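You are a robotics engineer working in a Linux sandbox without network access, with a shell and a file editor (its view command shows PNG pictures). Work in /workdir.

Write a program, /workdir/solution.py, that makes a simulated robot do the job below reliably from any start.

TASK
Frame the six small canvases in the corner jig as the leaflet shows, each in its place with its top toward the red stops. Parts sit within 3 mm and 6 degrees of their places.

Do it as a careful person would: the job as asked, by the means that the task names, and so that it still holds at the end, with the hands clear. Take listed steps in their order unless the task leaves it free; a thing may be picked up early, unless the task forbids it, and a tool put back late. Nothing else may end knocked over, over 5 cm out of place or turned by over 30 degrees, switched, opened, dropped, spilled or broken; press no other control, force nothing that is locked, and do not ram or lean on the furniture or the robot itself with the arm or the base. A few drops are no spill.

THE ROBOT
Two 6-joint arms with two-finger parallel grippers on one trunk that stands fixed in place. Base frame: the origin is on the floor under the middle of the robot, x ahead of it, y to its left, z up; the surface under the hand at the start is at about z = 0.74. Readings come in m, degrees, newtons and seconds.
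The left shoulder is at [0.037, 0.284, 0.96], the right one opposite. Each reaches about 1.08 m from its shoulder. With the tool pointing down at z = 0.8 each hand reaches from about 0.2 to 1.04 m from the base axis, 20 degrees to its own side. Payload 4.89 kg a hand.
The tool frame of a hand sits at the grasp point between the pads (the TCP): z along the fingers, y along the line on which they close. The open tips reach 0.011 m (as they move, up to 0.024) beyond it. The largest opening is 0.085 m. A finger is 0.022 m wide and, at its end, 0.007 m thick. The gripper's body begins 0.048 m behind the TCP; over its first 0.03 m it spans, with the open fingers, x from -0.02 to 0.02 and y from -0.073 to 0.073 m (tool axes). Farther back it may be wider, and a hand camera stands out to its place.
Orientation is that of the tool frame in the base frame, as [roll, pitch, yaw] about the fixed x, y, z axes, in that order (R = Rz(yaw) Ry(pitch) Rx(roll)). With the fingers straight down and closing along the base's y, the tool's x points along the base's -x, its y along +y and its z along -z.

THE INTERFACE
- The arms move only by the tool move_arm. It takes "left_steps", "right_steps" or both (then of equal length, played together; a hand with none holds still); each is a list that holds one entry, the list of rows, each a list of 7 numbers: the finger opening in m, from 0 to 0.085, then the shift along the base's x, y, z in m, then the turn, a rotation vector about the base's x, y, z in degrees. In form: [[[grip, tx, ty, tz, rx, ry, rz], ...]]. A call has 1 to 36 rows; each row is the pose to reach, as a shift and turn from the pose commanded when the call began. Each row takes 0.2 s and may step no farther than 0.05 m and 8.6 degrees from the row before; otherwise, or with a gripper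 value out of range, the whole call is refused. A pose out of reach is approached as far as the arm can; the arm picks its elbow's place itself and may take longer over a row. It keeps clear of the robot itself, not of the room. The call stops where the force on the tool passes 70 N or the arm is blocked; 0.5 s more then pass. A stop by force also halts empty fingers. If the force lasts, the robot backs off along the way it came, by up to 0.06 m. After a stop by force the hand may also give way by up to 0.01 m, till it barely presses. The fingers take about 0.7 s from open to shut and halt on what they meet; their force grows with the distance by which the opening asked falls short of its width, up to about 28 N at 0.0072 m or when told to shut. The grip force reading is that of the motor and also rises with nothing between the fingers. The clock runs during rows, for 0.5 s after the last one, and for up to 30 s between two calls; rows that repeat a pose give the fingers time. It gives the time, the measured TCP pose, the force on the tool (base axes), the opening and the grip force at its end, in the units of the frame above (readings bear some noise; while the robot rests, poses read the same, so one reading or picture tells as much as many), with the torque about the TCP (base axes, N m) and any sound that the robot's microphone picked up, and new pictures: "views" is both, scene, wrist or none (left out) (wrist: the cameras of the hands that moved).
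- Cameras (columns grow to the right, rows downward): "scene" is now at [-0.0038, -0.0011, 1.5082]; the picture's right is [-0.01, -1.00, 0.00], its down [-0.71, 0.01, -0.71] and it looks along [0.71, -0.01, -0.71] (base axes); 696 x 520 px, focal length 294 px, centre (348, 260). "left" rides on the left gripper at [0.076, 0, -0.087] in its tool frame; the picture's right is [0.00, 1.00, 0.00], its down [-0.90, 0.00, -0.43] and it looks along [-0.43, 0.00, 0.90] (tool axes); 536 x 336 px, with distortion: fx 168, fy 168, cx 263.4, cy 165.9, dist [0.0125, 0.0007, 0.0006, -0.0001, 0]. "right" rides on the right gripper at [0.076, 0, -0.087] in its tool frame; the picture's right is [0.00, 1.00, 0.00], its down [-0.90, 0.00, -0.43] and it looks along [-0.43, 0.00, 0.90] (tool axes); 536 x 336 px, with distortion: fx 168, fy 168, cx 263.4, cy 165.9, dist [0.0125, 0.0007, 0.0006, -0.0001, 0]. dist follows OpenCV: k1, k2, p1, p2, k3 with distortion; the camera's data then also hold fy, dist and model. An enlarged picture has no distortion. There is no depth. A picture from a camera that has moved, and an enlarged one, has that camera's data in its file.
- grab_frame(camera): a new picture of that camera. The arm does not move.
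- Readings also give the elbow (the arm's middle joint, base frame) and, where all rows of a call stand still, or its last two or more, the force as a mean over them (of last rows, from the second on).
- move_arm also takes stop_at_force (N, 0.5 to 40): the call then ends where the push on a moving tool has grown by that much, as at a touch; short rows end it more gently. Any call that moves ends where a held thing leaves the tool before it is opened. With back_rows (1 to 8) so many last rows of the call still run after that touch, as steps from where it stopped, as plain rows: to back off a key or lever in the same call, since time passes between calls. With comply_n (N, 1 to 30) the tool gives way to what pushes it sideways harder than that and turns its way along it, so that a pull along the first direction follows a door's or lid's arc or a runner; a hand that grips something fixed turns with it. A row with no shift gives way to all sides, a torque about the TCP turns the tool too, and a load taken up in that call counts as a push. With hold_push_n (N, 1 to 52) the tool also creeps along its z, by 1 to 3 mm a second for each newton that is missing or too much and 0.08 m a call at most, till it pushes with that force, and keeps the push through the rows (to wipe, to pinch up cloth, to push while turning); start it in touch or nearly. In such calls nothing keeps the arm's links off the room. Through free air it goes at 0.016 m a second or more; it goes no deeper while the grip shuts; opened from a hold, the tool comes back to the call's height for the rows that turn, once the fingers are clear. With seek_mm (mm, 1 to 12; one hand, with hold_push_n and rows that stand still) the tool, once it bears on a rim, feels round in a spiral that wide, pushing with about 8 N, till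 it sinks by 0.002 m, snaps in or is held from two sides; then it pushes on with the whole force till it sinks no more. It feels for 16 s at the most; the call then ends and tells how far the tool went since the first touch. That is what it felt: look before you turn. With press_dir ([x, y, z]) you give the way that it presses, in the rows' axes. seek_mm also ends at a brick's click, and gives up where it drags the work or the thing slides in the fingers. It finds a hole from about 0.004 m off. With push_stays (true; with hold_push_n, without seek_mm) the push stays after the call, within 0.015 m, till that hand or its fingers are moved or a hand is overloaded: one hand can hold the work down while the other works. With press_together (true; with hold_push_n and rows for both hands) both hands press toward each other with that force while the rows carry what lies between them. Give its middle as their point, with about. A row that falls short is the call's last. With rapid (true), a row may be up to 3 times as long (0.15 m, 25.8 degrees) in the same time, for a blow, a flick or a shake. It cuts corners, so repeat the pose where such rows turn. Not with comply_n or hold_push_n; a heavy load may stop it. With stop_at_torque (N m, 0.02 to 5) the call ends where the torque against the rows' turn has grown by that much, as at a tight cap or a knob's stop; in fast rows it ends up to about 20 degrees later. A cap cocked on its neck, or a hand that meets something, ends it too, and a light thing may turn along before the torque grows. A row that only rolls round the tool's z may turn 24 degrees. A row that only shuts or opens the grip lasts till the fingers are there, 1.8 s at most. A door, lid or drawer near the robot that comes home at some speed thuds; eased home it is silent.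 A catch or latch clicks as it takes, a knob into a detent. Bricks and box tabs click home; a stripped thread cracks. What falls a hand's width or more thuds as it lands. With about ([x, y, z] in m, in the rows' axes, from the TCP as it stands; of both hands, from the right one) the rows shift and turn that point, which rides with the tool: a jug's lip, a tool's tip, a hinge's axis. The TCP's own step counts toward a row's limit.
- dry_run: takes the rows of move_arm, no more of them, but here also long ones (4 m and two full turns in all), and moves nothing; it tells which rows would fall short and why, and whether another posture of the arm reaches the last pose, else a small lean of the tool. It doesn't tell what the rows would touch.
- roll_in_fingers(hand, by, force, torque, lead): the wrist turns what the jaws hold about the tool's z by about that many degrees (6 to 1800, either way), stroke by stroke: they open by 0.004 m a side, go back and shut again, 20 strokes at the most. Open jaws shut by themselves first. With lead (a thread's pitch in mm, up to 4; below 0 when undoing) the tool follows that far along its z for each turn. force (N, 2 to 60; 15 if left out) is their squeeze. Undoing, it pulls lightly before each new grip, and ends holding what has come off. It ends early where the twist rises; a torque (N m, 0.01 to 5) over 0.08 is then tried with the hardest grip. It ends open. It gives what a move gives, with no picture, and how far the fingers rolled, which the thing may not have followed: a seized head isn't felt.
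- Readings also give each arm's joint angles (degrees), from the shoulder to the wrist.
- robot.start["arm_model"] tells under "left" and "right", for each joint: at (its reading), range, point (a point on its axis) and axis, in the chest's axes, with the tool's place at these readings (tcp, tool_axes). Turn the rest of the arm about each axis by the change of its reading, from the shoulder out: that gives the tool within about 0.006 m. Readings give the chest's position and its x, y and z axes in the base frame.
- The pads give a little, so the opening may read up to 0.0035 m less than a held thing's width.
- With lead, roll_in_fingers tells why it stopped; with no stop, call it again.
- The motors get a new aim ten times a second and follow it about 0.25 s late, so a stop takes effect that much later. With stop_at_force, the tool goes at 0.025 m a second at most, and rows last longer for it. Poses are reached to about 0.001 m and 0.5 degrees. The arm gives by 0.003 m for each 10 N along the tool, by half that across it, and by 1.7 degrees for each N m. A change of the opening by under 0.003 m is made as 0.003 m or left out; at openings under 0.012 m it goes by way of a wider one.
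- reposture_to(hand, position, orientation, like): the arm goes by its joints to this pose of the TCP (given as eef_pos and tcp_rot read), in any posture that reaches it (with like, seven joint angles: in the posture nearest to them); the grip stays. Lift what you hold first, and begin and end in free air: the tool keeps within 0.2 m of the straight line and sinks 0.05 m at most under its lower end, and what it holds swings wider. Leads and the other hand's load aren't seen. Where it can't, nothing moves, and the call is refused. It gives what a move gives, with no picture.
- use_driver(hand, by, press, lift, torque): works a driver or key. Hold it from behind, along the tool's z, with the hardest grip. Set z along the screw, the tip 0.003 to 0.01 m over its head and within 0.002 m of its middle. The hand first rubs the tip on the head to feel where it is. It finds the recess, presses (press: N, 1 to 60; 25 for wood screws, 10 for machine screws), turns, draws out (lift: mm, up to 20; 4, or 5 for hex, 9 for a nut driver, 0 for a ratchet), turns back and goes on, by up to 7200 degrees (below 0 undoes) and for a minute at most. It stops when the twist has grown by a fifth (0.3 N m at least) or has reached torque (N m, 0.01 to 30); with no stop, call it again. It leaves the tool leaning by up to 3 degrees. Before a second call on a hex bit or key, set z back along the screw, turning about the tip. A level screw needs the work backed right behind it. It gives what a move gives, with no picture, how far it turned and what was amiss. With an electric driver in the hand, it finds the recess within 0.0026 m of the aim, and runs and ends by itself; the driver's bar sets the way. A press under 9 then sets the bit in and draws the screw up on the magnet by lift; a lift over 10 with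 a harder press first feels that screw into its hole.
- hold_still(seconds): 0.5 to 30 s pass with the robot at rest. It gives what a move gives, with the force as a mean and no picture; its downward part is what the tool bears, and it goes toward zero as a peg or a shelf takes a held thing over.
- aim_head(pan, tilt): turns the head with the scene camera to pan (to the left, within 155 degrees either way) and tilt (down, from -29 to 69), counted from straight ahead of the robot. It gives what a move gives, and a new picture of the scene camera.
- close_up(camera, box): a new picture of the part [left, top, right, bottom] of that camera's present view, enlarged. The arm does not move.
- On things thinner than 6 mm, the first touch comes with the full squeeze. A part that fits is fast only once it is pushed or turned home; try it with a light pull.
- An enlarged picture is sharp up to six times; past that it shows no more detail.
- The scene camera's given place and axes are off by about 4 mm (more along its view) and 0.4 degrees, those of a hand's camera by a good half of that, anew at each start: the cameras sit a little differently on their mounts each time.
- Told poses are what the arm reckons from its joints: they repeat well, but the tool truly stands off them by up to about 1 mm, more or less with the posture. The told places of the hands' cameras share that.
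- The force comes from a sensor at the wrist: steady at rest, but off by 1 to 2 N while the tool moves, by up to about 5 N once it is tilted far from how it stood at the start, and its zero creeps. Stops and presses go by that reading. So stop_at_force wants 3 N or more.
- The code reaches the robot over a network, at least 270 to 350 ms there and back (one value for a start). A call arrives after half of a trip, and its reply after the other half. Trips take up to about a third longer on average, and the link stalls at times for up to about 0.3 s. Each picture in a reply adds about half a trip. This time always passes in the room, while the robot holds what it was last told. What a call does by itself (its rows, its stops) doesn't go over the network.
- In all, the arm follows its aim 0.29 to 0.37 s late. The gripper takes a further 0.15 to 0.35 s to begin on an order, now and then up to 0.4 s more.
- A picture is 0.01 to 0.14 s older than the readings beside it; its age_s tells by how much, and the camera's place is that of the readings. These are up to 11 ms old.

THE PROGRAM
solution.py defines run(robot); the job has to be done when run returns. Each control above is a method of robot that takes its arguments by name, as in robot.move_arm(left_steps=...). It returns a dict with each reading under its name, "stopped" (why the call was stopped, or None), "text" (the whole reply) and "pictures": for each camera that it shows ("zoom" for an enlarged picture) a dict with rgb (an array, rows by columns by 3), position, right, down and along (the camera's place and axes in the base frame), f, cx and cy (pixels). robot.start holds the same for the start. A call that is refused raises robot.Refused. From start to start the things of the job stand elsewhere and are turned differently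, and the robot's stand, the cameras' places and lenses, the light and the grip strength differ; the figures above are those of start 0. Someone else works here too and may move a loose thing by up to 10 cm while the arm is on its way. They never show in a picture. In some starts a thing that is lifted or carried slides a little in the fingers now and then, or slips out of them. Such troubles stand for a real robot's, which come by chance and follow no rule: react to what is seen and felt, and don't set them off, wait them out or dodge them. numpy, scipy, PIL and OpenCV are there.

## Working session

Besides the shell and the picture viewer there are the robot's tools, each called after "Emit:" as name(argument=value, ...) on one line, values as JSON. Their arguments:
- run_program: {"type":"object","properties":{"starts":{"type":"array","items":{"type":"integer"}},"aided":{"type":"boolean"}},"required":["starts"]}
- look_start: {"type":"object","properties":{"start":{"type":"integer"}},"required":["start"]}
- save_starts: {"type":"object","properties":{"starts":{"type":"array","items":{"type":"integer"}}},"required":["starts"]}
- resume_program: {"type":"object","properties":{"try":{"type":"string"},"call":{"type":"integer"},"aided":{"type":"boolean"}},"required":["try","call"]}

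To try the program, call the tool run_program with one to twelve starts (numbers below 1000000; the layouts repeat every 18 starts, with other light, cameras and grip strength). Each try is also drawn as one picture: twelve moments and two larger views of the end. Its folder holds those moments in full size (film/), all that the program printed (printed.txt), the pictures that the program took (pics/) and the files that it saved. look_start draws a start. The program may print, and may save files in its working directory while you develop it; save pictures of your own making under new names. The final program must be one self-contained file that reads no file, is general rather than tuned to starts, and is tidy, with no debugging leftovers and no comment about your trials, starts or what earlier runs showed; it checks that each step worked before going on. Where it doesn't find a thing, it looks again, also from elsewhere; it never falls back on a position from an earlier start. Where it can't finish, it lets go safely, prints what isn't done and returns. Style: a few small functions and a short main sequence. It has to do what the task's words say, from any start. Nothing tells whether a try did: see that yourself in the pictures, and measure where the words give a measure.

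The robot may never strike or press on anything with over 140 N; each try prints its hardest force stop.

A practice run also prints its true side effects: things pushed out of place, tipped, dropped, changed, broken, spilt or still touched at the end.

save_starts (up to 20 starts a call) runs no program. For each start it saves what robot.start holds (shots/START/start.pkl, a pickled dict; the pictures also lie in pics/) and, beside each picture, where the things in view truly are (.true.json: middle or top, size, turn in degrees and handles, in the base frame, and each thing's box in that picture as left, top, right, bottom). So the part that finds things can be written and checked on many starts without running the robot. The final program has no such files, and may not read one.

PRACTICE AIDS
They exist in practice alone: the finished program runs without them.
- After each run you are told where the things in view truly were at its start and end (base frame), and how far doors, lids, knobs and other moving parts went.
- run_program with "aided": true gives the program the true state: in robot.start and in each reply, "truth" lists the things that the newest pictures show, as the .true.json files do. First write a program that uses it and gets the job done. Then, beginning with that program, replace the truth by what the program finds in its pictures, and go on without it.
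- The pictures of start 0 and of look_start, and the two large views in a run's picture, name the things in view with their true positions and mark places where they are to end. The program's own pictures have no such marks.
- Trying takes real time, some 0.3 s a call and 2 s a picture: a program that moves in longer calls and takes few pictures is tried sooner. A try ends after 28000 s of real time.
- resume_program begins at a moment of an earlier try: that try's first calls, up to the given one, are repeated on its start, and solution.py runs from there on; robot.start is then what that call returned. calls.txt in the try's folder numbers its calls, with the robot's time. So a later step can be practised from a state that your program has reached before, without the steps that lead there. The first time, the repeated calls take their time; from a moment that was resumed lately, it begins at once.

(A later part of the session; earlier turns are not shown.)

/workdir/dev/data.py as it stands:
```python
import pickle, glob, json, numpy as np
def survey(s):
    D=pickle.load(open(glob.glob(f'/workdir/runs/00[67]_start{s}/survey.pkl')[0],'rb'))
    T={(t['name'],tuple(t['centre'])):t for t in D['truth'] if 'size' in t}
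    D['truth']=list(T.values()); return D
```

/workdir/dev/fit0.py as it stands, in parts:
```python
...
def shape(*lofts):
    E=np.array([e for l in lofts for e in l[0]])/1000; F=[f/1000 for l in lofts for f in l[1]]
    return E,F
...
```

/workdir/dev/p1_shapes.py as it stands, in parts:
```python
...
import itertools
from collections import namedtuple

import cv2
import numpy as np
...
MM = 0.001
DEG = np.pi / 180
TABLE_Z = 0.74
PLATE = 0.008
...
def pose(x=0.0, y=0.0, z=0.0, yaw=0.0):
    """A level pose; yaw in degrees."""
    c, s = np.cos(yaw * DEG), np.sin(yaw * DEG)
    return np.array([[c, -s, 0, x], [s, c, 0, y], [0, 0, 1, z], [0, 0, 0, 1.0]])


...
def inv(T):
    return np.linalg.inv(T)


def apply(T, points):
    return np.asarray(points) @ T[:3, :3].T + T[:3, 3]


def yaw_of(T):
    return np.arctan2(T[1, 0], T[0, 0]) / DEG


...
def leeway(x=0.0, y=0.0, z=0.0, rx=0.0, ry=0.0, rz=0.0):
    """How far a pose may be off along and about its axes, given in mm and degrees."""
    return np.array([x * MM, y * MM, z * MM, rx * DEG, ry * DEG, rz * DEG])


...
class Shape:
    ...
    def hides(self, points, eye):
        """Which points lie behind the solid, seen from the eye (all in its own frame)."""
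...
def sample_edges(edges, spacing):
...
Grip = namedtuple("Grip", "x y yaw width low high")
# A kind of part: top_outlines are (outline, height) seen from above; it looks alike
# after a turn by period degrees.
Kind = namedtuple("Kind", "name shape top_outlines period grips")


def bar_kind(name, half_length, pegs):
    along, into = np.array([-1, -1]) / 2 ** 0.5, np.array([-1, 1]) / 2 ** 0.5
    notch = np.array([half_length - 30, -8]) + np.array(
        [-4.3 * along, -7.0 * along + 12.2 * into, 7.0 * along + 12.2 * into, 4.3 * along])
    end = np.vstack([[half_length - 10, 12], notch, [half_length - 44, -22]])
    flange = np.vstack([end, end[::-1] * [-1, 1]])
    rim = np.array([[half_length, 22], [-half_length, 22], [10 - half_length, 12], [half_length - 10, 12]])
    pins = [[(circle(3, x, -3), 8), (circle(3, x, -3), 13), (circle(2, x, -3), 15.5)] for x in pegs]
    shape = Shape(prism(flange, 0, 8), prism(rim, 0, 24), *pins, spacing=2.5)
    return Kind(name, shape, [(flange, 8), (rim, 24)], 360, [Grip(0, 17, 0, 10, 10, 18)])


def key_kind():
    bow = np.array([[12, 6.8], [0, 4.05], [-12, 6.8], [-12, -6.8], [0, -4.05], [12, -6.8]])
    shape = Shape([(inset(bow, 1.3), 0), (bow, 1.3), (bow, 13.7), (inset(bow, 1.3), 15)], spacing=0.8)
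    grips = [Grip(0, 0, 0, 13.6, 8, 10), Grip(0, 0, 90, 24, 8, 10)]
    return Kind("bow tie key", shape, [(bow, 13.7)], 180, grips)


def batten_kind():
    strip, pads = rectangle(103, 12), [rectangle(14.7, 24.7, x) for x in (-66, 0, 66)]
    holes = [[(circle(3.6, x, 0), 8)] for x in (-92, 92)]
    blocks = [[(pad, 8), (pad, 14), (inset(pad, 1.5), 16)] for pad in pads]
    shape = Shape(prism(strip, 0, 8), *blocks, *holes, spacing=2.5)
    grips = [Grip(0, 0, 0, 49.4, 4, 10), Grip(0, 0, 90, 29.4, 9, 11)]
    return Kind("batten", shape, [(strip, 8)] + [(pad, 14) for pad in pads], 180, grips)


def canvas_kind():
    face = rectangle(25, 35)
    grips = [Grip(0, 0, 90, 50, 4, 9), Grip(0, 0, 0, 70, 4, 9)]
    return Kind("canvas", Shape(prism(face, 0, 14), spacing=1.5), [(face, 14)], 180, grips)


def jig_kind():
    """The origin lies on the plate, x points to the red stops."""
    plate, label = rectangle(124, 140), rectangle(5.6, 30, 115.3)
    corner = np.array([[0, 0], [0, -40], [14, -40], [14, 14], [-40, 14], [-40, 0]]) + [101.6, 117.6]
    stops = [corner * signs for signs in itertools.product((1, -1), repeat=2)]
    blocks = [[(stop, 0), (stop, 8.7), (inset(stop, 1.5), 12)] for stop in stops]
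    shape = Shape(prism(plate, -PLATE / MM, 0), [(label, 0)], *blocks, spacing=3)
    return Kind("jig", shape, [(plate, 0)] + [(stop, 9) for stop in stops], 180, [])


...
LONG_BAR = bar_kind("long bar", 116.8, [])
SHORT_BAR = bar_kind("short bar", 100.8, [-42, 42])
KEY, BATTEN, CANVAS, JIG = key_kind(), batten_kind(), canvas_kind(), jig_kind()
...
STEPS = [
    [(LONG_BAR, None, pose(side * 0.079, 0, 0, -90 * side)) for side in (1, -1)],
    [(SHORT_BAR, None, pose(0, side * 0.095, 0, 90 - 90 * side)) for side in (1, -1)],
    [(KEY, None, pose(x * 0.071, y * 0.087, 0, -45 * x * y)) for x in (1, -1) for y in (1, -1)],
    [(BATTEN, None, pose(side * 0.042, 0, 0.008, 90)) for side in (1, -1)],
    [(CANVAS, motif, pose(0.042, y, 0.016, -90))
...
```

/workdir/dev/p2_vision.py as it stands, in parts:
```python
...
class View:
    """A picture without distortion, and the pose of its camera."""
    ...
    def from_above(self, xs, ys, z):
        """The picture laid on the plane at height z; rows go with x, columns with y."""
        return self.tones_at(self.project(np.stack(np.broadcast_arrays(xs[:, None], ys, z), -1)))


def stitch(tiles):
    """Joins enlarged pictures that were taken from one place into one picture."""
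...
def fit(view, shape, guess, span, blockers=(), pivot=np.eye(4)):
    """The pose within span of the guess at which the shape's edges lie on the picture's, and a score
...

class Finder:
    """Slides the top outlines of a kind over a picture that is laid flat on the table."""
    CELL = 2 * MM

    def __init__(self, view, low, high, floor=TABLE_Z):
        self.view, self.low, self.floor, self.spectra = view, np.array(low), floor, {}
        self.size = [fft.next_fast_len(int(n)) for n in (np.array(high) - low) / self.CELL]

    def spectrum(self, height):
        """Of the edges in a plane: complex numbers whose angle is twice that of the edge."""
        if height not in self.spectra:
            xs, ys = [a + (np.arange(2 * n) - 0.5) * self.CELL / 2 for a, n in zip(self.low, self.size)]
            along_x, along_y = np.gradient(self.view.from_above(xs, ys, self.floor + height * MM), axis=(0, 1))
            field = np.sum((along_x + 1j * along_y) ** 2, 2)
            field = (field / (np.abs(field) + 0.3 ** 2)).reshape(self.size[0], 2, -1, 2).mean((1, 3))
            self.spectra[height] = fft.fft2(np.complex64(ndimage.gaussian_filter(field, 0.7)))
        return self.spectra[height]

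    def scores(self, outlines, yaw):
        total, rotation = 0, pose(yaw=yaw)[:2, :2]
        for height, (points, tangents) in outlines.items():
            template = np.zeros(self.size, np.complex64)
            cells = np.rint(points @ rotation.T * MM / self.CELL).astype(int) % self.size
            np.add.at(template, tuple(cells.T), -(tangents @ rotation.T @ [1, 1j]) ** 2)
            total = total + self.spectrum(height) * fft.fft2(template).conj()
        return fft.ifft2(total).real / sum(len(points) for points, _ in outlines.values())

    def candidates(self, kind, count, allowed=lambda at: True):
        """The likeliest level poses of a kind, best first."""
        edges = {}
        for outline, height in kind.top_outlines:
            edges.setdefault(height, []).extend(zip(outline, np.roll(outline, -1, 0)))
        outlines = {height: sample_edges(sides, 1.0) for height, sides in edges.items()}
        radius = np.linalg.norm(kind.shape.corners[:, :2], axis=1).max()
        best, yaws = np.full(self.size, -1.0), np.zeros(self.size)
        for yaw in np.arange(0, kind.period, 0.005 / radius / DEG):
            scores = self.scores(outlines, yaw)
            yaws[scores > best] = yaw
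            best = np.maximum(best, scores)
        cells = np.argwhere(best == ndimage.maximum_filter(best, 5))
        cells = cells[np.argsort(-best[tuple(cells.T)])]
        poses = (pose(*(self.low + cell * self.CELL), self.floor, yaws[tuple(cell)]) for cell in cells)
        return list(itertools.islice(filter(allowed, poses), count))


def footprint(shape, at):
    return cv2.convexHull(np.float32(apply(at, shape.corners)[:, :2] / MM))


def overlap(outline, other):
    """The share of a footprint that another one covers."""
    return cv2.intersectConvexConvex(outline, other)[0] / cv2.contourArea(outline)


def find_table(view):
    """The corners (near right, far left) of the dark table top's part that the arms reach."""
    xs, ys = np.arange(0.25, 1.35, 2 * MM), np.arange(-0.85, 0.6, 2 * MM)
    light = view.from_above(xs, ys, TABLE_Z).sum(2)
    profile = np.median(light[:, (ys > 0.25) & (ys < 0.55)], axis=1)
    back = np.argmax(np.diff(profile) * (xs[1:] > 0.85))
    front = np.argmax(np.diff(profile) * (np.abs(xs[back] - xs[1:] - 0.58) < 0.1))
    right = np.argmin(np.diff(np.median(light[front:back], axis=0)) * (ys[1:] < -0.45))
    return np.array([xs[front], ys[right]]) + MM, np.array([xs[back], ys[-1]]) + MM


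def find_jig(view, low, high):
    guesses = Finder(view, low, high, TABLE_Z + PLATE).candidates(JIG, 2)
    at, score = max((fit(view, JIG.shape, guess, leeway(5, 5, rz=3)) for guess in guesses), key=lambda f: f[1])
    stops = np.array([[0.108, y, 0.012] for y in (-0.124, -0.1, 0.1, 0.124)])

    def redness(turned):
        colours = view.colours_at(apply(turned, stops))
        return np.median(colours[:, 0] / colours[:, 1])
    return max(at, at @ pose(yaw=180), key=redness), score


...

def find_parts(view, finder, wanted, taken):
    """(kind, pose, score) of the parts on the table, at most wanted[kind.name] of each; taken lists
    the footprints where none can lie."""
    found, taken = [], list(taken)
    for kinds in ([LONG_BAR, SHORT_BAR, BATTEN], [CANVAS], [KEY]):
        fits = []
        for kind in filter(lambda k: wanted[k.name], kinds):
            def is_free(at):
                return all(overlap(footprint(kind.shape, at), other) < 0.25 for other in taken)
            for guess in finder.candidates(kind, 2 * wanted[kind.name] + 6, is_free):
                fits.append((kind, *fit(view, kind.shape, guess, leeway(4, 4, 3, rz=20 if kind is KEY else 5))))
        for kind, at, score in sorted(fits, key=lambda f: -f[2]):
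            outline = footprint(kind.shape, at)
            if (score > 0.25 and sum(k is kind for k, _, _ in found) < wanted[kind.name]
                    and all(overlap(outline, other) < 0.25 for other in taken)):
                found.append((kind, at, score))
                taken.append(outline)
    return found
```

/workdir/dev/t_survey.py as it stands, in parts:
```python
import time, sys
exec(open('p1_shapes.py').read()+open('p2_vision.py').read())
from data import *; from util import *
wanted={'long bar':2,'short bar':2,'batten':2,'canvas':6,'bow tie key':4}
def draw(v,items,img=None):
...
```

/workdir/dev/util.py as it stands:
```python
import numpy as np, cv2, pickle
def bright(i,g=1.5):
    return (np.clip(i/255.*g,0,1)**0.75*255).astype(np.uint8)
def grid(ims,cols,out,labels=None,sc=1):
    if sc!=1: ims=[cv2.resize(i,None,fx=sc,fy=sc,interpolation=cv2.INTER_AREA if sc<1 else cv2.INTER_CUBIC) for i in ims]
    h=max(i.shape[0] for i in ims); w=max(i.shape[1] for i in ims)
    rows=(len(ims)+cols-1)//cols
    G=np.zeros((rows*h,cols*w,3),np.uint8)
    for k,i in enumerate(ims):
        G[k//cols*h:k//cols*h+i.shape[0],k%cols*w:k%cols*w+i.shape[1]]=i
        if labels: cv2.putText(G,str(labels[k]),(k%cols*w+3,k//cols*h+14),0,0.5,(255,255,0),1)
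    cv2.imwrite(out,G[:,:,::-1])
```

View /tmp/g.png

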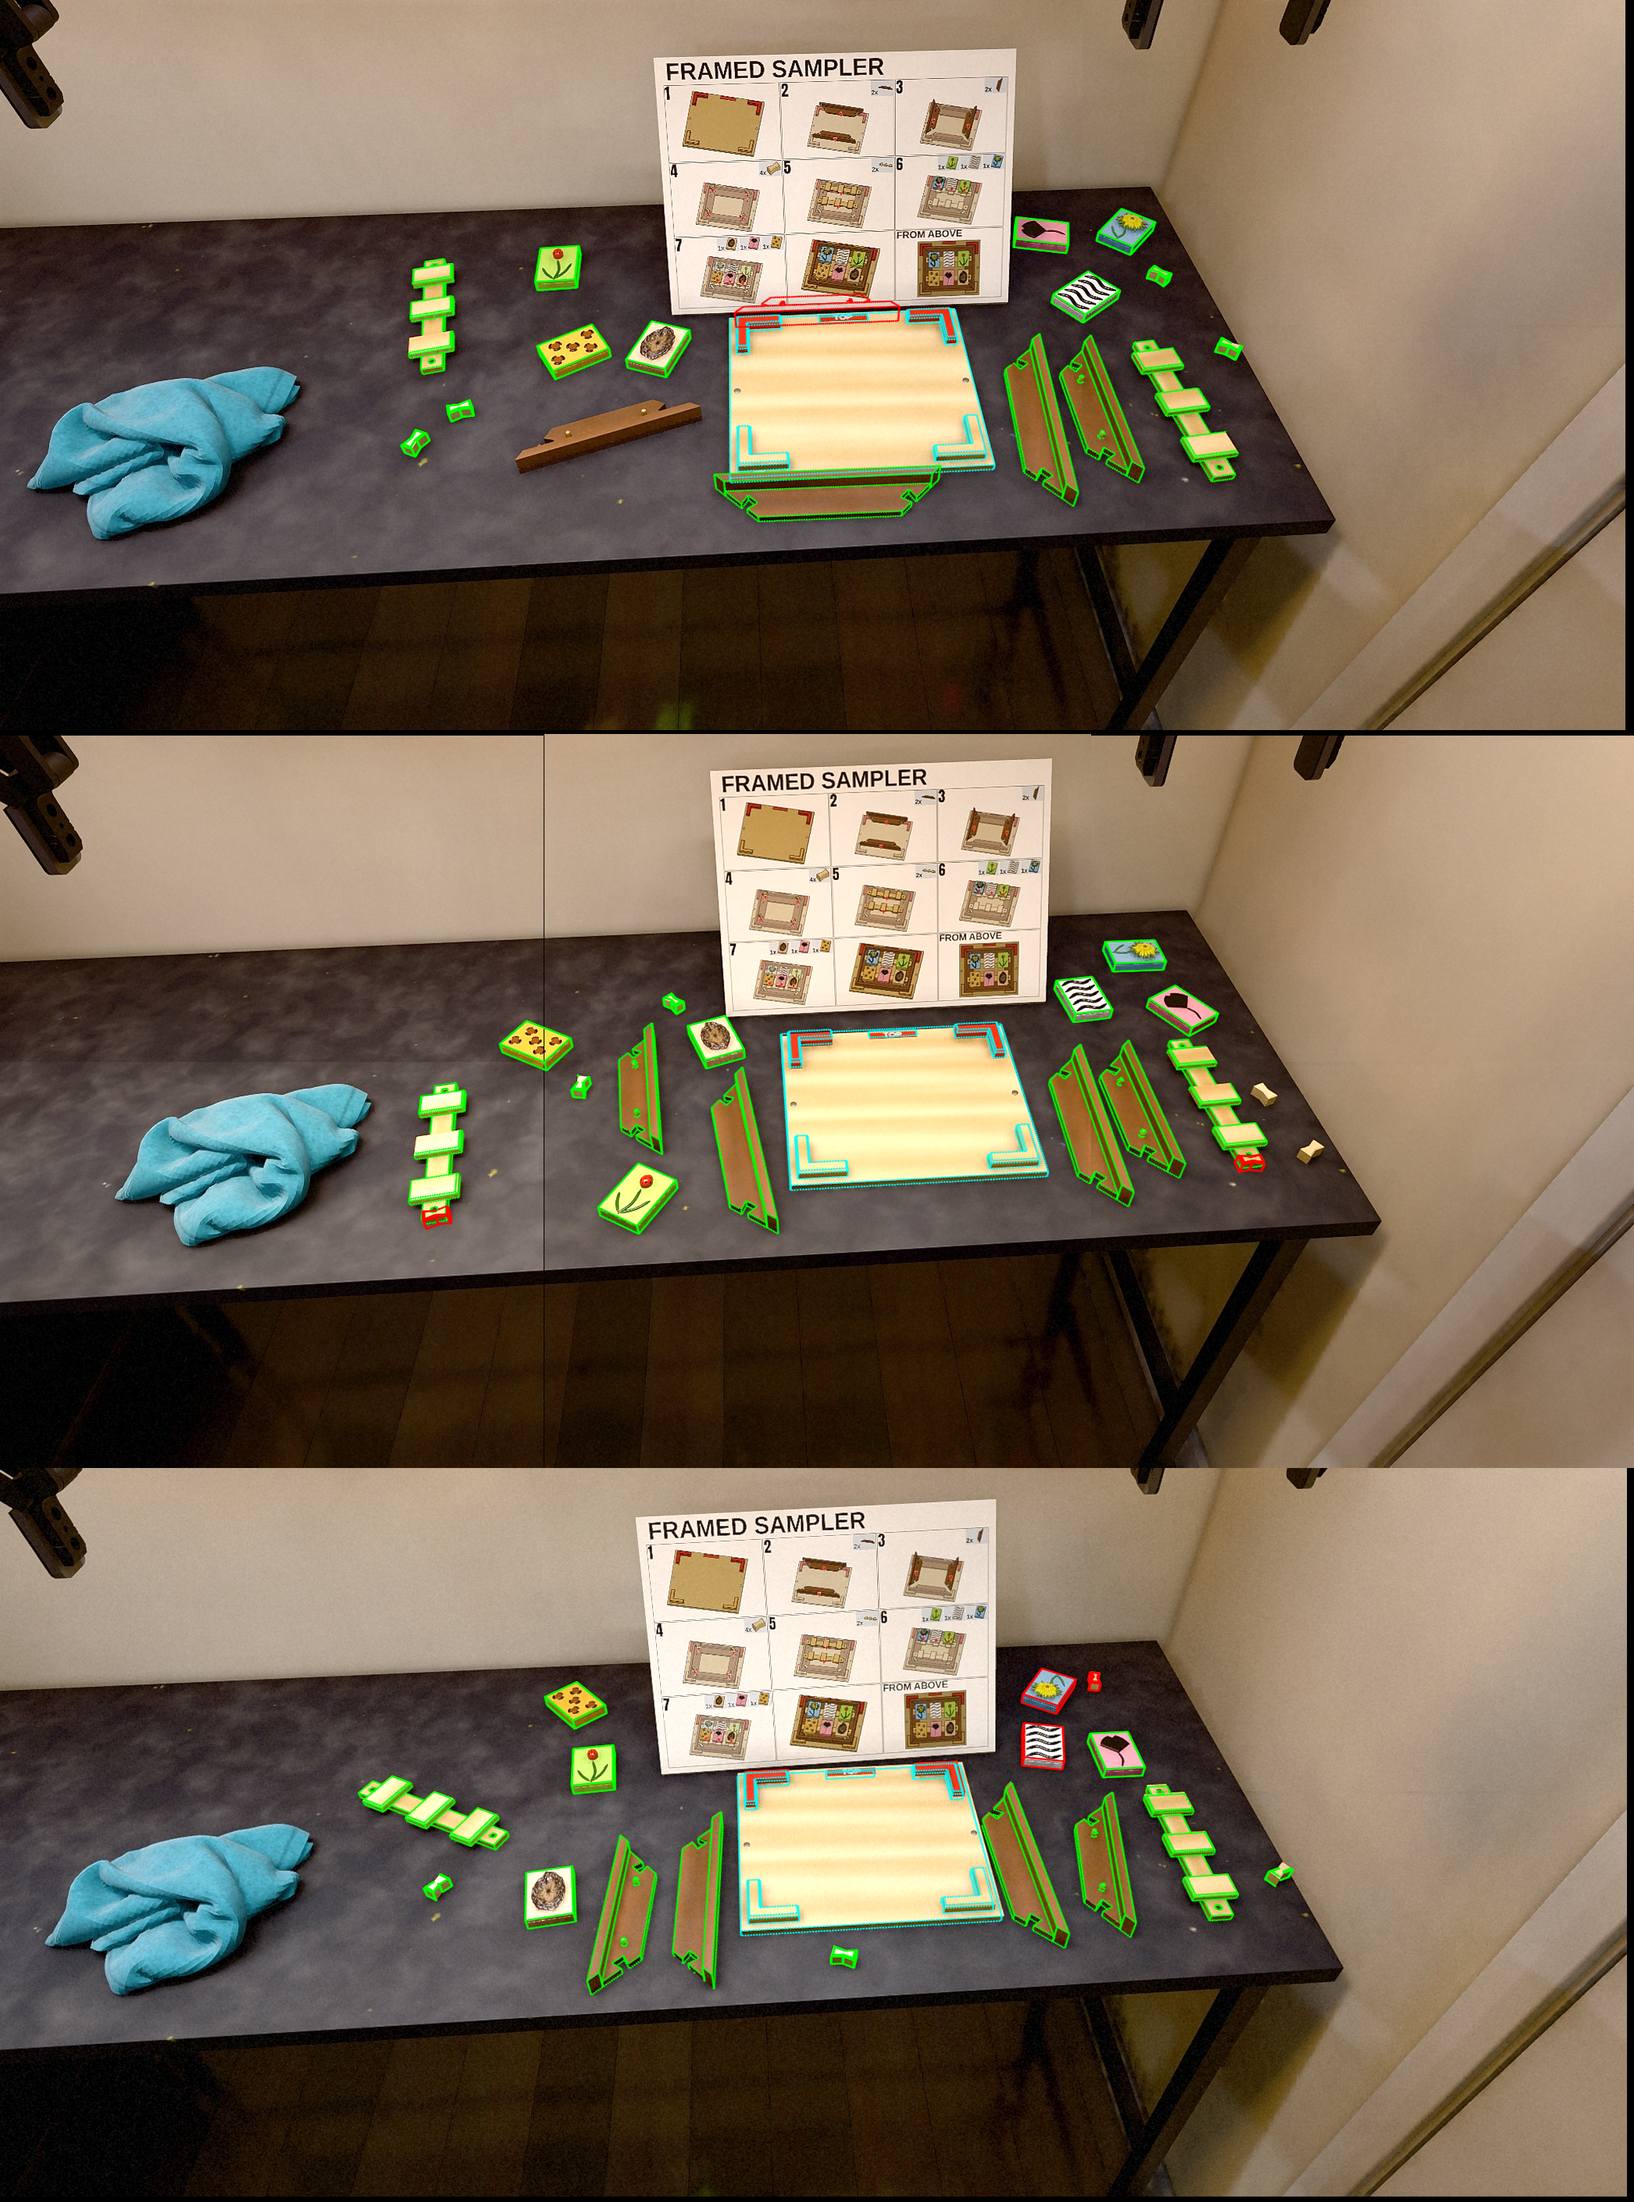

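```bash
cd /workdir/dev; python3 - <<'EOF'
s=open('p2_vision.py').read()
a=s.index('    def candidates(self'); b=s.index('def footprint')
s=s[:a]+'''    def candidates(self, kind):
        """The likely level poses of a kind, best first."""
        edges = {}
        for outline, height in kind.top_outlines:
            edges.setdefault(height, []).extend(zip(outline, np.roll(outline, -1, 0)))
        outlines = {height: sample_edges(sides, 1.0) for height, sides in edges.items()}
        radius = np.linalg.norm(kind.shape.corners[:, :2], axis=1).max()
        best, yaws = np.full(self.size, -1.0), np.zeros(self.size)
        for yaw in np.arange(0, kind.period, 0.005 / radius / DEG):
            scores = self.scores(outlines, yaw)
            yaws[scores > best] = yaw
            best = np.maximum(best, scores)
        cells = np.argwhere(best == ndimage.maximum_filter(best, 5))
        cells = cells[np.argsort(-best[tuple(cells.T)])[:400]]
        return [pose(*(self.low + cell * self.CELL), self.floor, yaws[tuple(cell)]) for cell in cells]


'''+s[b:]
s=s.replace("right = np.argmin(np.diff(np.median(light[front:back], axis=0)) * (ys[1:] < -0.45))",
"right = np.argmin(np.diff(np.percentile(light[front + 10:back - 10], 20, axis=0)) * (ys[1:] < -0.4))")
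s=s.replace(".candidates(JIG, 2)",".candidates(JIG)[:2]")
a=s.index('def find_parts')
s=s[:a]+'''def find_parts(view, finder, kinds, taken):
    """(kind, pose, score) for as many of the listed kinds as the picture shows outside the taken footprints."""
    found, taken, fits = [], list(taken), {}

    def is_free(kind, at):
        outline = footprint(kind.shape, at)
        return all(overlap(outline, other) < 0.2 for other in taken)

    for group in ([LONG_BAR, SHORT_BAR, BATTEN], [CANVAS], [KEY]):
        wanted = [kind for kind in kinds if kind in group]
        guesses = {kind: finder.candidates(kind) for kind in group if kind in wanted}
        while wanted:
            options = []
            for kind in filter(wanted.count, group):
                free = (i for i, at in enumerate(guesses[kind]) if is_free(kind, at))
                for i in itertools.islice(free, 5):
                    if (kind, i) not in fits:
                        span = leeway(4, 4, 3, rz=20 if kind is KEY else 5)
                        fits[kind, i] = fit(view, kind.shape, guesses[kind][i], span)
                    options.append((kind, *fits[kind, i]))
            options = [option for option in options if option[2] > 0.4 and is_free(*option[:2])]
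            if not options:
                break
            kind, at, score = max(options, key=lambda option: option[2])
            found.append((kind, at, score))
            taken.append(footprint(kind.shape, at))
            wanted.remove(kind)
    return found
'''
open('p2_vision.py','w').write(s)
s=open('p1_shapes.py').read()
s=s.replace('''# A kind of part: top_outlines are (outline, height) seen from above; it looks alike
# after a turn by period degrees.
Kind = namedtuple("Kind", "name shape top_outlines period grips")
''','''

@dataclass(eq=False)
class Kind:
    """A kind of part. It shows its top outlines, as (outline, height), from above,
    and looks alike after a turn by period degrees."""
    name: str
    shape: Shape
    top_outlines: list
    period: int
    grips: list
''').replace("from collections import namedtuple\n","from collections import namedtuple\nfrom dataclasses import dataclass\n")
open('p1_shapes.py','w').write(s)
s=open('t_survey.py').read()
s=s.replace("wanted={'long bar':2,'short bar':2,'batten':2,'canvas':6,'bow tie key':4}","wanted=[k for st in STEPS for k,_,_ in st]").replace("d<0.025","d<0.035")
open('t_survey.py','w').write(s)
EOF
python3 t_survey.py 0 1 2 3 4 5 6 7 8 9 10 11 12 13 14 15 16 17 | cut -c1-230; cat base0.py; python3 -c "
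from data import *
import pprint
D=survey(0); pprint.pprint(D['model']['right'],width=200,compact=True); pprint.pprint(D['truth'][:3],width=200,compact=True)"
```

```text
0 table [ 0.553 -0.571] [1.133 0.599] jig [ 0.761 -0.102] -0.1 0.48 leaf [ 0.166 -0.001] 0.2 0.71 t 6.8
    16 {'long': ['0.81', '0.76'], 'shor': ['0.80', '0.63'], 'batt': ['0.74', '0.71'], 'canv': ['0.80', '0.76', '0.75', '0.74', '0.74', '0.73'], 'bow ': ['0.74', '0.72', '0.71', '0.70']} 16
1 table [ 0.405 -0.665] [0.985 0.599] jig [ 0.616 -0.199] 0.1 0.49 leaf [0.177 0.001] -0.2 0.72 t 5.9
    16 {'long': ['0.82', '0.79'], 'shor': ['0.80', '0.77'], 'batt': ['0.73', '0.72'], 'canv': ['0.81', '0.78', '0.72', '0.69', '0.66', '0.65'], 'bow ': ['0.69', '0.56', '0.50', '0.48']} 16
2 table [ 0.507 -0.577] [1.101 0.599] jig [ 0.715 -0.1  ] -0.4 0.49 leaf [ 0.162 -0.007] -1.0 0.79 t 8.3
    15 {'long': ['0.85', '0.83'], 'shor': ['0.80', '0.52!'], 'batt': ['0.80', '0.64'], 'canv': ['0.84', '0.83', '0.82', '0.81', '0.80', '0.76'], 'bow ': ['0.73', '0.70', '0.66', '0.62']} 16
3 table [ 0.555 -0.577] [1.139 0.599] jig [ 0.762 -0.107] -0.3 0.58 leaf [0.151 0.003] -2.4 0.78 t 7.8
    15 {'long': ['0.88', '0.87'], 'shor': ['0.85', '0.80'], 'batt': ['0.79', '0.78'], 'canv': ['0.76', '0.76', '0.73', '0.72', '0.72', '0.72'], 'bow ': ['0.77', '0.75!', '0.71', '0.54']} 15
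4 table [ 0.401 -0.575] [0.985 0.599] jig [ 0.61  -0.105] -0.1 0.56 leaf [ 0.183 -0.003] -1.0 0.65 t 7.2
    16 {'shor': ['0.83', '0.78'], 'long': ['0.83', '0.74'], 'batt': ['0.78', '0.70'], 'canv': ['0.83', '0.80', '0.77', '0.75', '0.74', '0.72'], 'bow ': ['0.70', '0.65', '0.64', '0.56']} 16
5 table [ 0.543 -0.633] [1.119 0.599] jig [ 0.752 -0.161] -0.1 0.56 leaf [ 0.178 -0.   ] -0.0 0.72 t 6.8
    16 {'long': ['0.82', '0.80'], 'shor': ['0.77', '0.62'], 'batt': ['0.74', '0.69'], 'canv': ['0.77', '0.77', '0.75', '0.74', '0.70', '0.67'], 'bow ': ['0.74', '0.73', '0.68', '0.67']} 16
6 table [ 0.521 -0.593] [1.121 0.599] jig [ 0.734 -0.11 ] 0.1 0.48 leaf [0.172 0.011] 2.1 0.72 t 8.4
    16 {'shor': ['0.82', '0.72'], 'long': ['0.75', '0.73'], 'batt': ['0.67', '0.53'], 'canv': ['0.77', '0.75', '0.72', '0.69', '0.65', '0.56'], 'bow ': ['0.68', '0.66', '0.63', '0.55']} 16
7 table [ 0.455 -0.625] [1.041 0.599] jig [ 0.667 -0.151] 0.3 0.77 leaf [ 0.174 -0.   ] 0.2 0.77 t 7.8
    16 {'long': ['0.83', '0.70'], 'batt': ['0.81', '0.80'], 'shor': ['0.79', '0.78'], 'canv': ['0.85', '0.82', '0.81', '0.80', '0.80', '0.75'], 'bow ': ['0.74', '0.73', '0.72', '0.66']} 16
8 table [ 0.505 -0.581] [1.101 0.599] jig [ 0.714 -0.101] -0.3 0.46 leaf [ 0.164 -0.018] 0.2 0.71 t 7.4
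    15 {'long': ['0.82', '0.65'], 'shor': ['0.78', '0.64'], 'batt': ['0.73', '0.67'], 'canv': ['0.83', '0.82', '0.81', '0.74', '0.73', '0.73'], 'bow ': ['0.61', '0.56', '0.54!', '0.49']} 15
9 table [ 0.555 -0.569] [1.147 0.599] jig [ 0.764 -0.098] -0.2 0.65 leaf [0.175 0.001] -1.1 0.68 t 7.6
    16 {'long': ['0.84', '0.76'], 'shor': ['0.77', '0.70'], 'batt': ['0.74', '0.61'], 'canv': ['0.80', '0.82', '0.78', '0.78', '0.75', '0.68'], 'bow ': ['0.72', '0.63', '0.63', '0.57']} 16
10 table [ 0.503 -0.579] [1.091 0.599] jig [ 0.718 -0.104] 0.4 0.64 leaf [0.167 0.032] 2.4 0.76 t 7.2
    15 {'long': ['0.83', '0.71'], 'shor': ['0.81', '0.44!'], 'batt': ['0.78', '0.75'], 'canv': ['0.82', '0.82', '0.82', '0.81', '0.80', '0.79'], 'bow ': ['0.73', '0.67', '0.62', '0.61']} 16
11 table [ 0.495 -0.567] [1.079 0.599] jig [ 0.706 -0.099] -0.0 0.47 leaf [ 0.171 -0.001] 0.8 0.73 t 6.6
    16 {'long': ['0.80', '0.75'], 'batt': ['0.76', '0.65'], 'shor': ['0.73', '0.70'], 'canv': ['0.78', '0.78', '0.77', '0.74', '0.69', '0.68'], 'bow ': ['0.71', '0.70', '0.69', '0.68']} 16
12 table [ 0.549 -0.581] [1.141 0.599] jig [ 0.764 -0.106] 0.4 0.48 leaf [0.184 0.015] 0.6 0.75 t 8.4
    16 {'long': ['0.83', '0.78'], 'shor': ['0.82', '0.74'], 'batt': ['0.77', '0.73'], 'canv': ['0.85', '0.85', '0.84', '0.83', '0.81', '0.81'], 'bow ': ['0.74', '0.70', '0.70', '0.67']} 16
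13 table [ 0.555 -0.631] [1.139 0.599] jig [ 0.768 -0.156] 0.2 0.72 leaf [ 0.129 -0.007] 0.5 0.7 t 7.7
    16 {'long': ['0.87', '0.79'], 'shor': ['0.82', '0.75'], 'batt': ['0.80', '0.70'], 'canv': ['0.80', '0.83', '0.79', '0.79', '0.76', '0.69'], 'bow ': ['0.75', '0.73', '0.69', '0.64']} 16
14 table [ 0.403 -0.679] [0.981 0.599] jig [ 0.612 -0.208] -0.0 0.51 leaf [ 0.16  -0.006] 0.2 0.71 t 8.0
    16 {'shor': ['0.77', '0.69'], 'long': ['0.77', '0.70'], 'batt': ['0.72', '0.69'], 'canv': ['0.80', '0.79', '0.78', '0.71', '0.70', '0.64'], 'bow ': ['0.72', '0.69', '0.66', '0.60']} 16
15 table [ 0.495 -0.567] [1.075 0.599] jig [ 0.706 -0.102] 0.1 0.5 leaf [0.162 0.   ] -0.9 0.78 t 8.0
    16 {'long': ['0.80', '0.79'], 'shor': ['0.78', '0.72'], 'batt': ['0.78', '0.76'], 'canv': ['0.74', '0.72', '0.70', '0.69', '0.67', '0.66'], 'bow ': ['0.76', '0.69', '0.69', '0.65']} 16
16 table [ 0.573 -0.577] [1.177 0.599] jig [ 0.778 -0.099] -1.0 0.46 leaf [0.166 0.038] -3.6 0.73 t 7.7
    15 {'batt': ['0.78', '0.53'], 'shor': ['0.73', '0.53!'], 'long': ['0.72', '0.69'], 'canv': ['0.83', '0.81', '0.80', '0.78', '0.78', '0.74'], 'bow ': ['0.67', '0.65', '0.65', '0.64']} 16
17 table [ 0.461 -0.577] [0.991 0.599] jig [ 0.612 -0.106] -0.2 0.75 leaf [0.156 0.02 ] 0.6 0.76 t 6.9
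    16 {'batt': ['0.83', '0.83'], 'long': ['0.82', '0.80'], 'shor': ['0.80', '0.77'], 'canv': ['0.85', '0.81', '0.78', '0.76', '0.75', '0.71'], 'bow ': ['0.72', '0.70', '0.69', '0.67']} 16
import numpy as np, pickle, cv2
from scipy.spatial.transform import Rotation as Rot
def down(yaw, tilt=0):
    return Rot.from_euler('z',yaw,degrees=True)*Rot.from_euler('y',tilt,degrees=True)*Rot.from_euler('y',180,degrees=True)
class Arm:
    def __init__(s,robot,side):
        s.r=robot; s.side=side; s.upd(robot.start); s.g=0.085
    def upd(s,r):
        s.p=np.array(r[s.side+'_eef_pos']); s.R=Rot.from_euler('xyz',r[s.side+'_tcp_rot'],degrees=True); s.last=r
    def go(s,p,R=None,g=None,step=0.04,hold=1,**kw):
        R=s.R if R is None else R
        if g is not None: s.g=g
        d=np.array(p)-s.p; rv=(R*s.R.inv()).as_rotvec(degrees=True)
        n=int(max(1,np.ceil(np.linalg.norm(d)/step),np.ceil(np.linalg.norm(rv)/8)))
        rows=[[s.g,*(d*i/n),*(rv*i/n)] for i in range(1,n+1)]
        rows+= [rows[-1]]*hold
        r=s.r.move_arm(**{s.side+'_steps':[[list(map(float,x)) for x in rows]]},**kw); s.upd(r)
        print(s.side,'go',np.round(p,4),'err',np.round((s.p-p)*1000,1),np.round((s.R*R.inv()).as_rotvec(degrees=True),2),r['stopped'],r[s.side+'_force'],r[s.side+'_gripper_width'],r[s.side+'_joint angles'],'t',r['t'])
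        return r
    def cam(s):
        R=s.R.as_matrix(); return s.p+R@[0.076,0,-0.087], R@np.array([[0,1,0],[-.902,0,-.431],[-.431,0,.902]]).T
    def zoom(s,P,rad):
        c,Rc=s.cam(); q=Rc.T@(np.array(P)-c); u=263.4+168*q[0]/q[2]; v=165.9+168*q[1]/q[2]; w=168*rad/q[2]
        return s.r.close_up(camera=s.side,box=[int(max(0,u-w*1.33)),int(max(0,v-w)),int(min(536,u+w*1.33)),int(min(336,v+w))])
    def camat(s,P,dist,yaw,off=0):
        """camera looks at P from dist, off degrees from the vertical"""
        R=down(yaw,25.5-off); M=R.as_matrix()
        c=np.array(P)-M@np.array([-.431,0,.902])*dist
        return s.go(c-M@[0.076,0,-0.087],R)
{'at': [-3.46, 13.52, 0.0, 88.56, 102.12, 90.02, -3.5],
 'axis': [[0.0, 0.0, 1.0], [0.0603, 0.9982, 0.0], [0.0, 0.0, 0.0], [0.0603, 0.9982, 0.0], [-0.0603, -0.9982, 0.0], [-0.9982, 0.0603, -0.0006], [0.0006, -0.0003, -1.0]],
 'point': [[0.06, -0.42, 0.0], [0.0683, -0.2823, 0.0], [0.0683, -0.2823, 0.0], [0.1596, -0.419, 0.4132], [0.5422, -0.4421, 0.3311], [0.5499, -0.3154, 0.3311], [0.6498, -0.3214, 0.2312]],
 'range': [[-170.0, 170.0], [-95.0, 112.0], [0.0, 0.0], [2.0, 164.0], [-66.0, 273.0], [-170.0, 170.0], [-175.0, 175.0]],
 'slides': [False, False, False, False, False, False, False],
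 'tcp': [0.6499, -0.3215, 0.0892],
 'tool_axes': [[-1.0, -0.0007, -0.0006], [-0.0007, 1.0, -0.0003], [0.0006, -0.0003, -1.0]]}
[{'centre': [0.71, 0.083, 0.752], 'foot_top_z': [0.74, 0.764], 'name': 'long frame bar', 'size': [0.232, 0.044, 0.024], 'tilt': 0, 'yaw': 7.0},
 {'centre': [0.673, 0.181, 0.752], 'foot_top_z': [0.74, 0.764], 'name': 'short frame bar', 'size': [0.2, 0.044, 0.024], 'tilt': 0, 'yaw': 174.0},
 {'centre': [0.689, -0.301, 0.752], 'foot_top_z': [0.74, 0.764], 'name': 'long frame bar', 'size': [0.232, 0.044, 0.024], 'tilt': 0, 'yaw': 0.0}]
```

```bash
cd /workdir/dev; cat > /tmp/t1.py <<'EOF'
import sys; sys.path.insert(0,'/workdir/dev')
exec(open('t_survey.py').read().split("if __name__")[0])
ims=[]
for s in (2,10,16):
    D=survey(s); full=View(D['full']); v=View(stitch(D['tiles']))
    low,high=find_table(full); F=Finder(v,low-.03,high+.03); C=F.candidates(SHORT_BAR)
    for t in D['truth']:
        if t['name'].startswith('short'):
            near=[(i,c) for i,c in enumerate(C) if np.linalg.norm(c[:2,3]-t['centre'][:2])<0.04][:4]
            print(s,t['centre'],t['yaw'])
            for i,c in near:
                at,sc=fit(v,SHORT_BAR.shape,c,leeway(4,4,3,rz=5)); at2,sc2=fit(v,SHORT_BAR.shape,c,leeway(10,10,3,rz=5))
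                print('   ',i,((c[:2,3]-t['centre'][:2])*1000).round(),round(yaw_of(c)),round(sc,2),round(sc2,2))
EOF
python3 /tmp/t1.py
```

```text
2 [0.67, 0.168, 0.752] -72.0
    56 [1. 7.] 108 0.75 0.75
    142 [ 7. -9.] 108 0.52 0.52
    156 [-3. 21.] 108 0.53 0.51
    304 [ 13. -27.] 108 0.46 0.44
2 [0.665, -0.371, 0.752] 0.0
    0 [-2.  4.] -180 0.8 0.8
    7 [14.  4.] -180 0.59 0.79
    63 [ 10. -28.] 0 0.36 0.37
    64 [-12. -28.] 0 0.38 0.39
10 [0.878, 0.303, 0.752] -65.0
    195 [-1.  6.] 117 0.73 0.73
    362 [-27. -18.] -66 0.3 0.31
    366 [-35.  -2.] -66 0.31 0.31
    388 [-15.  34.] 117 0.49 0.55
10 [0.63, -0.37, 0.752] 2.0
    1 [ 3. -1.] -177 0.81 0.81
    9 [21.  1.] -177 0.59 0.81
    43 [ -3. -35.] 3 0.4 0.38
    50 [ 19. -33.] 3 0.35 0.35
16 [0.705, 0.139, 0.752] -4.0
    30 [16.  8.] 175 0.66 0.68
    78 [ 16. -26.] -5 0.34 0.33
    79 [  8. -26.] -5 0.33 0.34
    110 [10. -2.] 175 0.3 0.63
16 [0.715, -0.371, 0.752] 0.0
    0 [8. 6.] -180 0.73 0.74
    28 [26.  4.] -180 0.53 0.55
    51 [ 20. -28.] 0 0.41 0.42
    54 [  0. -28.] 0 0.44 0.42
```

```bash
cd /workdir/dev; python3 - <<'EOF'
s=open('p2_vision.py').read()
a=s.index('def find_parts')
s=s[:a]+'''def find_parts(view, finder, kinds, taken):
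    """(kind, pose) for as many of the listed kinds as the picture shows outside the taken footprints."""
    found, taken = [], list(taken)

    def is_free(kind, at):
        outline = footprint(kind.shape, at)
        return all(overlap(outline, other) < 0.15 for other in taken)

    for group in ([LONG_BAR, SHORT_BAR, BATTEN], [CANVAS], [KEY]):
        wanted, fits = [kind for kind in kinds if kind in group], []
        for kind in filter(wanted.count, group):
            span = leeway(6, 6, 3, rz=20 if kind is KEY else 5)
            guesses = (at for at in finder.candidates(kind) if is_free(kind, at))
            fits += [(kind, *fit(view, kind.shape, at, span)) for at in itertools.islice(guesses, 40)]
        for kind, at, score in sorted(fits, key=lambda f: -f[2]):
            if score > 0.42 and kind in wanted and is_free(kind, at):
                found.append((kind, at, score))
                taken.append(footprint(kind.shape, at))
                wanted.remove(kind)
    return found
'''
s=s.replace("[:400]]","[:1500]]")
open('p2_vision.py','w').write(s)
EOF
python3 t_survey.py 2 10 16 6 | cut -c1-230
```

```text
2 table [ 0.507 -0.577] [1.101 0.599] jig [ 0.715 -0.1  ] -0.4 0.49 leaf [ 0.162 -0.007] -1.0 0.79 t 11.0
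    16 {'long': ['0.85', '0.82'], 'shor': ['0.80', '0.75'], 'batt': ['0.80', '0.64'], 'canv': ['0.84', '0.84', '0.82', '0.81', '0.79', '0.76'], 'bow ': ['0.74', '0.69', '0.67', '0.62']} 16
10 table [ 0.503 -0.579] [1.091 0.599] jig [ 0.718 -0.104] 0.4 0.64 leaf [0.167 0.032] 2.4 0.76 t 11.4
    15 {'long': ['0.83', '0.72'], 'shor': ['0.81', '0.52!'], 'batt': ['0.79', '0.76'], 'canv': ['0.82', '0.82', '0.82', '0.81', '0.81', '0.79'], 'bow ': ['0.69', '0.68', '0.63', '0.57']} 16
16 table [ 0.573 -0.577] [1.177 0.599] jig [ 0.778 -0.099] -1.0 0.46 leaf [0.166 0.038] -3.6 0.73 t 11.3
    16 {'batt': ['0.78', '0.55'], 'shor': ['0.73', '0.67'], 'long': ['0.73', '0.69'], 'canv': ['0.83', '0.81', '0.80', '0.79', '0.78', '0.73'], 'bow ': ['0.70', '0.69', '0.66', '0.66']} 16
6 table [ 0.521 -0.593] [1.121 0.599] jig [ 0.734 -0.11 ] 0.1 0.48 leaf [0.172 0.011] 2.1 0.72 t 11.2
    15 {'shor': ['0.84', '0.73'], 'long': ['0.75', '0.74'], 'batt': ['0.72', '0.64'], 'canv': ['0.78', '0.75', '0.72', '0.68', '0.65', '0.56'], 'bow ': ['0.71', '0.67', '0.58', '0.53!']} 16
```

```bash
cd /workdir/dev; python3 - <<'EOF'
s=open('p2_vision.py').read()
a=s.index('class Finder'); b=s.index('def footprint')
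s=s[:a]+'''class Finder:
    """Slides a shape's level edges over a picture that is laid flat at the height of each."""
    CELL = 2 * MM

    def __init__(self, view, low, high):
        self.view, self.low, self.spectra = view, np.array(low), {}
        self.middle = (self.low + high) / 2
        self.size = [fft.next_fast_len(int(n)) for n in (high - self.low) / self.CELL]

    def spectrum(self, level):
        """Of the edges in a plane: complex numbers whose angle is twice that of the edge."""
        if level not in self.spectra:
            xs, ys = [a + (np.arange(2 * n) - 0.5) * self.CELL / 2 for a, n in zip(self.low, self.size)]
            along_x, along_y = np.gradient(self.view.from_above(xs, ys, level * self.CELL), axis=(0, 1))
            field = np.sum((along_x + 1j * along_y) ** 2, 2)
            field = (field / (np.abs(field) + 0.3 ** 2)).reshape(self.size[0], 2, -1, 2).mean((1, 3))
            self.spectra[level] = fft.fft2(np.complex64(ndimage.gaussian_filter(field, 0.7)))
        return self.spectra[level]

    def scores(self, shape, at):
        eye = apply(inv(pose(*self.middle) @ at), self.view.camera[:3, 3])
        tangents = shape.tangents @ at[:3, :3].T
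        seen = ~shape.hides(shape.points, eye) & (np.abs(tangents[:, 2]) < 0.3)
        cells = np.rint(apply(at, shape.points[seen]) / self.CELL).astype(int)
        edges, total = -(tangents[seen] @ [1, 1j, 0]) ** 2, 0
        for level in np.unique(cells[:, 2]):
            template, here = np.zeros(self.size, np.complex64), cells[:, 2] == level
            np.add.at(template, tuple((cells[here, :2] % self.size).T), edges[here])
            total = total + self.spectrum(level) * fft.fft2(template).conj()
        return fft.ifft2(total).real / len(cells)

    def candidates(self, kind, resting):
        """The likely poses of a kind, best first; resting gives its height and lean."""
        radius = np.linalg.norm(kind.shape.corners[:, :2], axis=1).max()
        best, yaws = np.full(self.size, -1.0), np.zeros(self.size)
        for yaw in np.arange(0, kind.period, 0.005 / radius / DEG):
            scores = self.scores(kind.shape, pose(yaw=yaw) @ resting)
            yaws[scores > best] = yaw
            best = np.maximum(best, scores)
        cells = np.argwhere(best == ndimage.maximum_filter(best, 5))
        cells = cells[np.argsort(-best[tuple(cells.T)])[:1000]]
        return [pose(*(self.low + cell * self.CELL), 0, yaws[tuple(cell)]) @ resting for cell in cells]


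'''+s[b:]
s=s.replace("Finder(view, low, high, TABLE_Z + PLATE).candidates(JIG)[:2]","Finder(view, low, high).candidates(JIG, pose(z=TABLE_Z + PLATE))[:2]")
s=s.replace("finder.candidates(kind)","finder.candidates(kind, pose(z=TABLE_Z))")
open('p2_vision.py','w').write(s)
EOF
cat > /tmp/t1.py <<'EOF'
import sys; sys.path.insert(0,'/workdir/dev')
exec(open('t_survey.py').read().split("if __name__")[0])
for s in map(int,sys.argv[1:]):
    t0=time.time()
    D=survey(s); full=View(D['full']); v=View(stitch(D['tiles']))
    low,high=find_table(full); F=Finder(v,low-.03,high+.03); out=[]
    for k in (LONG_BAR,SHORT_BAR,BATTEN,CANVAS,KEY):
      C=F.candidates(k,pose(z=TABLE_Z)); r=[]
      for t in D['truth']:
        if k.name.split()[0] in t['name']:
            near=[(i,c) for i,c in enumerate(C) if np.linalg.norm(c[:2,3]-t['centre'][:2])<0.035][:6]
            sc=[fit(v,k.shape,c,leeway(5,5,3,rz=20 if k is KEY else 5))[1] for i,c in near]
            r.append(next((i for (i,c),q in zip(near,sc) if q>max(sc)-.04),None))
      out.append(r)
    print(s,out,round(time.time()-t0))
EOF
(python3 /tmp/t1.py 0 1 2 3 4 5 6 7 8 > /tmp/a.txt &  python3 /tmp/t1.py 9 10 11 12 13 14 15 16 17 > /tmp/b.txt; wait); cat /tmp/a.txt /tmp/b.txt
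```

```text
0 [[1, 0], [0, 20], [0, 1], [4, 5, 2, 1, 0, 3], [3, 2, 1, 0]] 16
1 [[1, 0], [0, 2], [0, 1], [1, 4, 0, 5, 3, 2], [0, 1, 2, 3]] 17
2 [[1, 0], [1, 0], [1, 0], [1, 5, 4, 0, 3, 2], [0, 5, 2, 1]] 17
3 [[1, 0], [4, 2], [1, 0], [5, 4, 1, 0, 2, 3], [0, 1, 2]] 18
4 [[0, 2], [5, 0], [0, 1], [4, 1, 0, 3, 2, 5], [1, 4, 0, 2]] 19
5 [[0, 1], [3, 0], [1, 0], [0, 5, 3, 2, 1, 4], [3, 1, 2, 0]] 20
6 [[0, 1], [0, 1], [1, 0], [1, 5, 3, 0, 2, 4], [1, 2, 3, 0]] 20
7 [[1, 0], [1, 0], [0, 1], [1, 4, 3, 0, 2, 5], [3, 1, 0, 2]] 20
8 [[1, 0], [7, 0], [0, 1], [5, 4, 0, 3, 2, 1], [3, 2, 0]] 19
9 [[0, 1], [4, 0], [0, 1], [2, 3, 5, 4, 0, 1], [3, 2, 1, 219]] 17
10 [[1, 0], [5, 0], [0, 1], [0, 5, 2, 4, 1, 3], [0, 2, 3, 1]] 18
11 [[1, 0], [7, 0], [0, 1], [5, 1, 3, 0, 4, 2], [1, 0, 3, 2]] 18
12 [[3, 0], [16, 0], [1, 0], [1, 5, 2, 0, 3, 4], [2, 1, 3, 0]] 19
13 [[0, 1], [4, 0], [0, 1], [2, 4, 1, 3, 5, 0], [6, 0, 2, 3]] 17
14 [[0, 1], [0, 5], [1, 0], [5, 4, 2, 0, 1, 3], [2, 6, 0, 1]] 21
15 [[0, 1], [0, 2], [0, 1], [0, 4, 2, 1, 5, 3], [2, 0, 3, 1]] 21
16 [[0, 1], [3, 0], [1, 0], [4, 5, 2, 0, 3, 1], [1, 0, 3, 2]] 20
17 [[0, 1], [6, 0], [0, 1], [4, 3, 1, 0, 5, 2], [6, 4, 0, 1]] 20
```

```bash
cd /workdir/dev; python3 - <<'EOF'
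import re
s=open('p1_shapes.py').read()
s=s.replace('''    """A kind of part. It shows its top outlines, as (outline, height), from above,
    and looks alike after a turn by period degrees."""
    name: str
    shape: Shape
    top_outlines: list
''','''    """A kind of part; it looks alike after a turn by period degrees."""
    name: str
    shape: Shape
''')
s=s.replace("[(flange, 8), (rim, 24)], ","").replace("[(bow, 13.7)], ","").replace("[(strip, 8)] + [(pad, 14) for pad in pads], ","").replace("[(face, 14)], ","").replace("[(plate, 0)] + [(stop, 9) for stop in stops], ","")
open('p1_shapes.py','w').write(s)
s=open('p2_vision.py').read()
s=s.replace("itertools.islice(guesses, 40)","itertools.islice(guesses, 20 if kind is KEY else 25)")
open('p2_vision.py','w').write(s)
EOF
python3 t_survey.py 9 6 13 | cut -c1-230; python3 - <<'EOF'
import cv2,sys
sys.path.insert(0,'/workdir/dev')
from util import *
ims=[cv2.imread(f'/tmp/sv{s}.png')[150:750,450:1850,::-1] for s in (9,13)]
grid(ims,1,'/tmp/g.png',sc=.85)
EOF
```

```text
9 table [ 0.555 -0.569] [1.147 0.599] jig [ 0.764 -0.098] -0.2 0.65 leaf [ 0.196 -0.007] -1.1 0.68 t 15.7
    16 {'long': ['0.84', '0.76'], 'shor': ['0.77', '0.71'], 'batt': ['0.74', '0.64'], 'canv': ['0.82', '0.81', '0.78', '0.78', '0.75', '0.68'], 'bow ': ['0.68', '0.67', '0.63', '0.59']} 16
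6 table [ 0.521 -0.593] [1.121 0.599] jig [ 0.734 -0.11 ] 0.1 0.47 leaf [0.172 0.011] 2.2 0.72 t 14.4
    16 {'shor': ['0.84', '0.72'], 'long': ['0.75', '0.74'], 'batt': ['0.72', '0.64'], 'canv': ['0.78', '0.75', '0.72', '0.68', '0.65', '0.56'], 'bow ': ['0.70', '0.67', '0.60', '0.51']} 16
13 table [ 0.555 -0.631] [1.139 0.599] jig [ 0.768 -0.156] 0.2 0.72 leaf [ 0.129 -0.007] 0.5 0.7 t 14.5
    16 {'long': ['0.87', '0.78'], 'shor': ['0.81', '0.75'], 'batt': ['0.77', '0.70'], 'canv': ['0.83', '0.82', '0.80', '0.79', '0.76', '0.69'], 'bow ': ['0.76', '0.74', '0.70', '0.63']} 16
```

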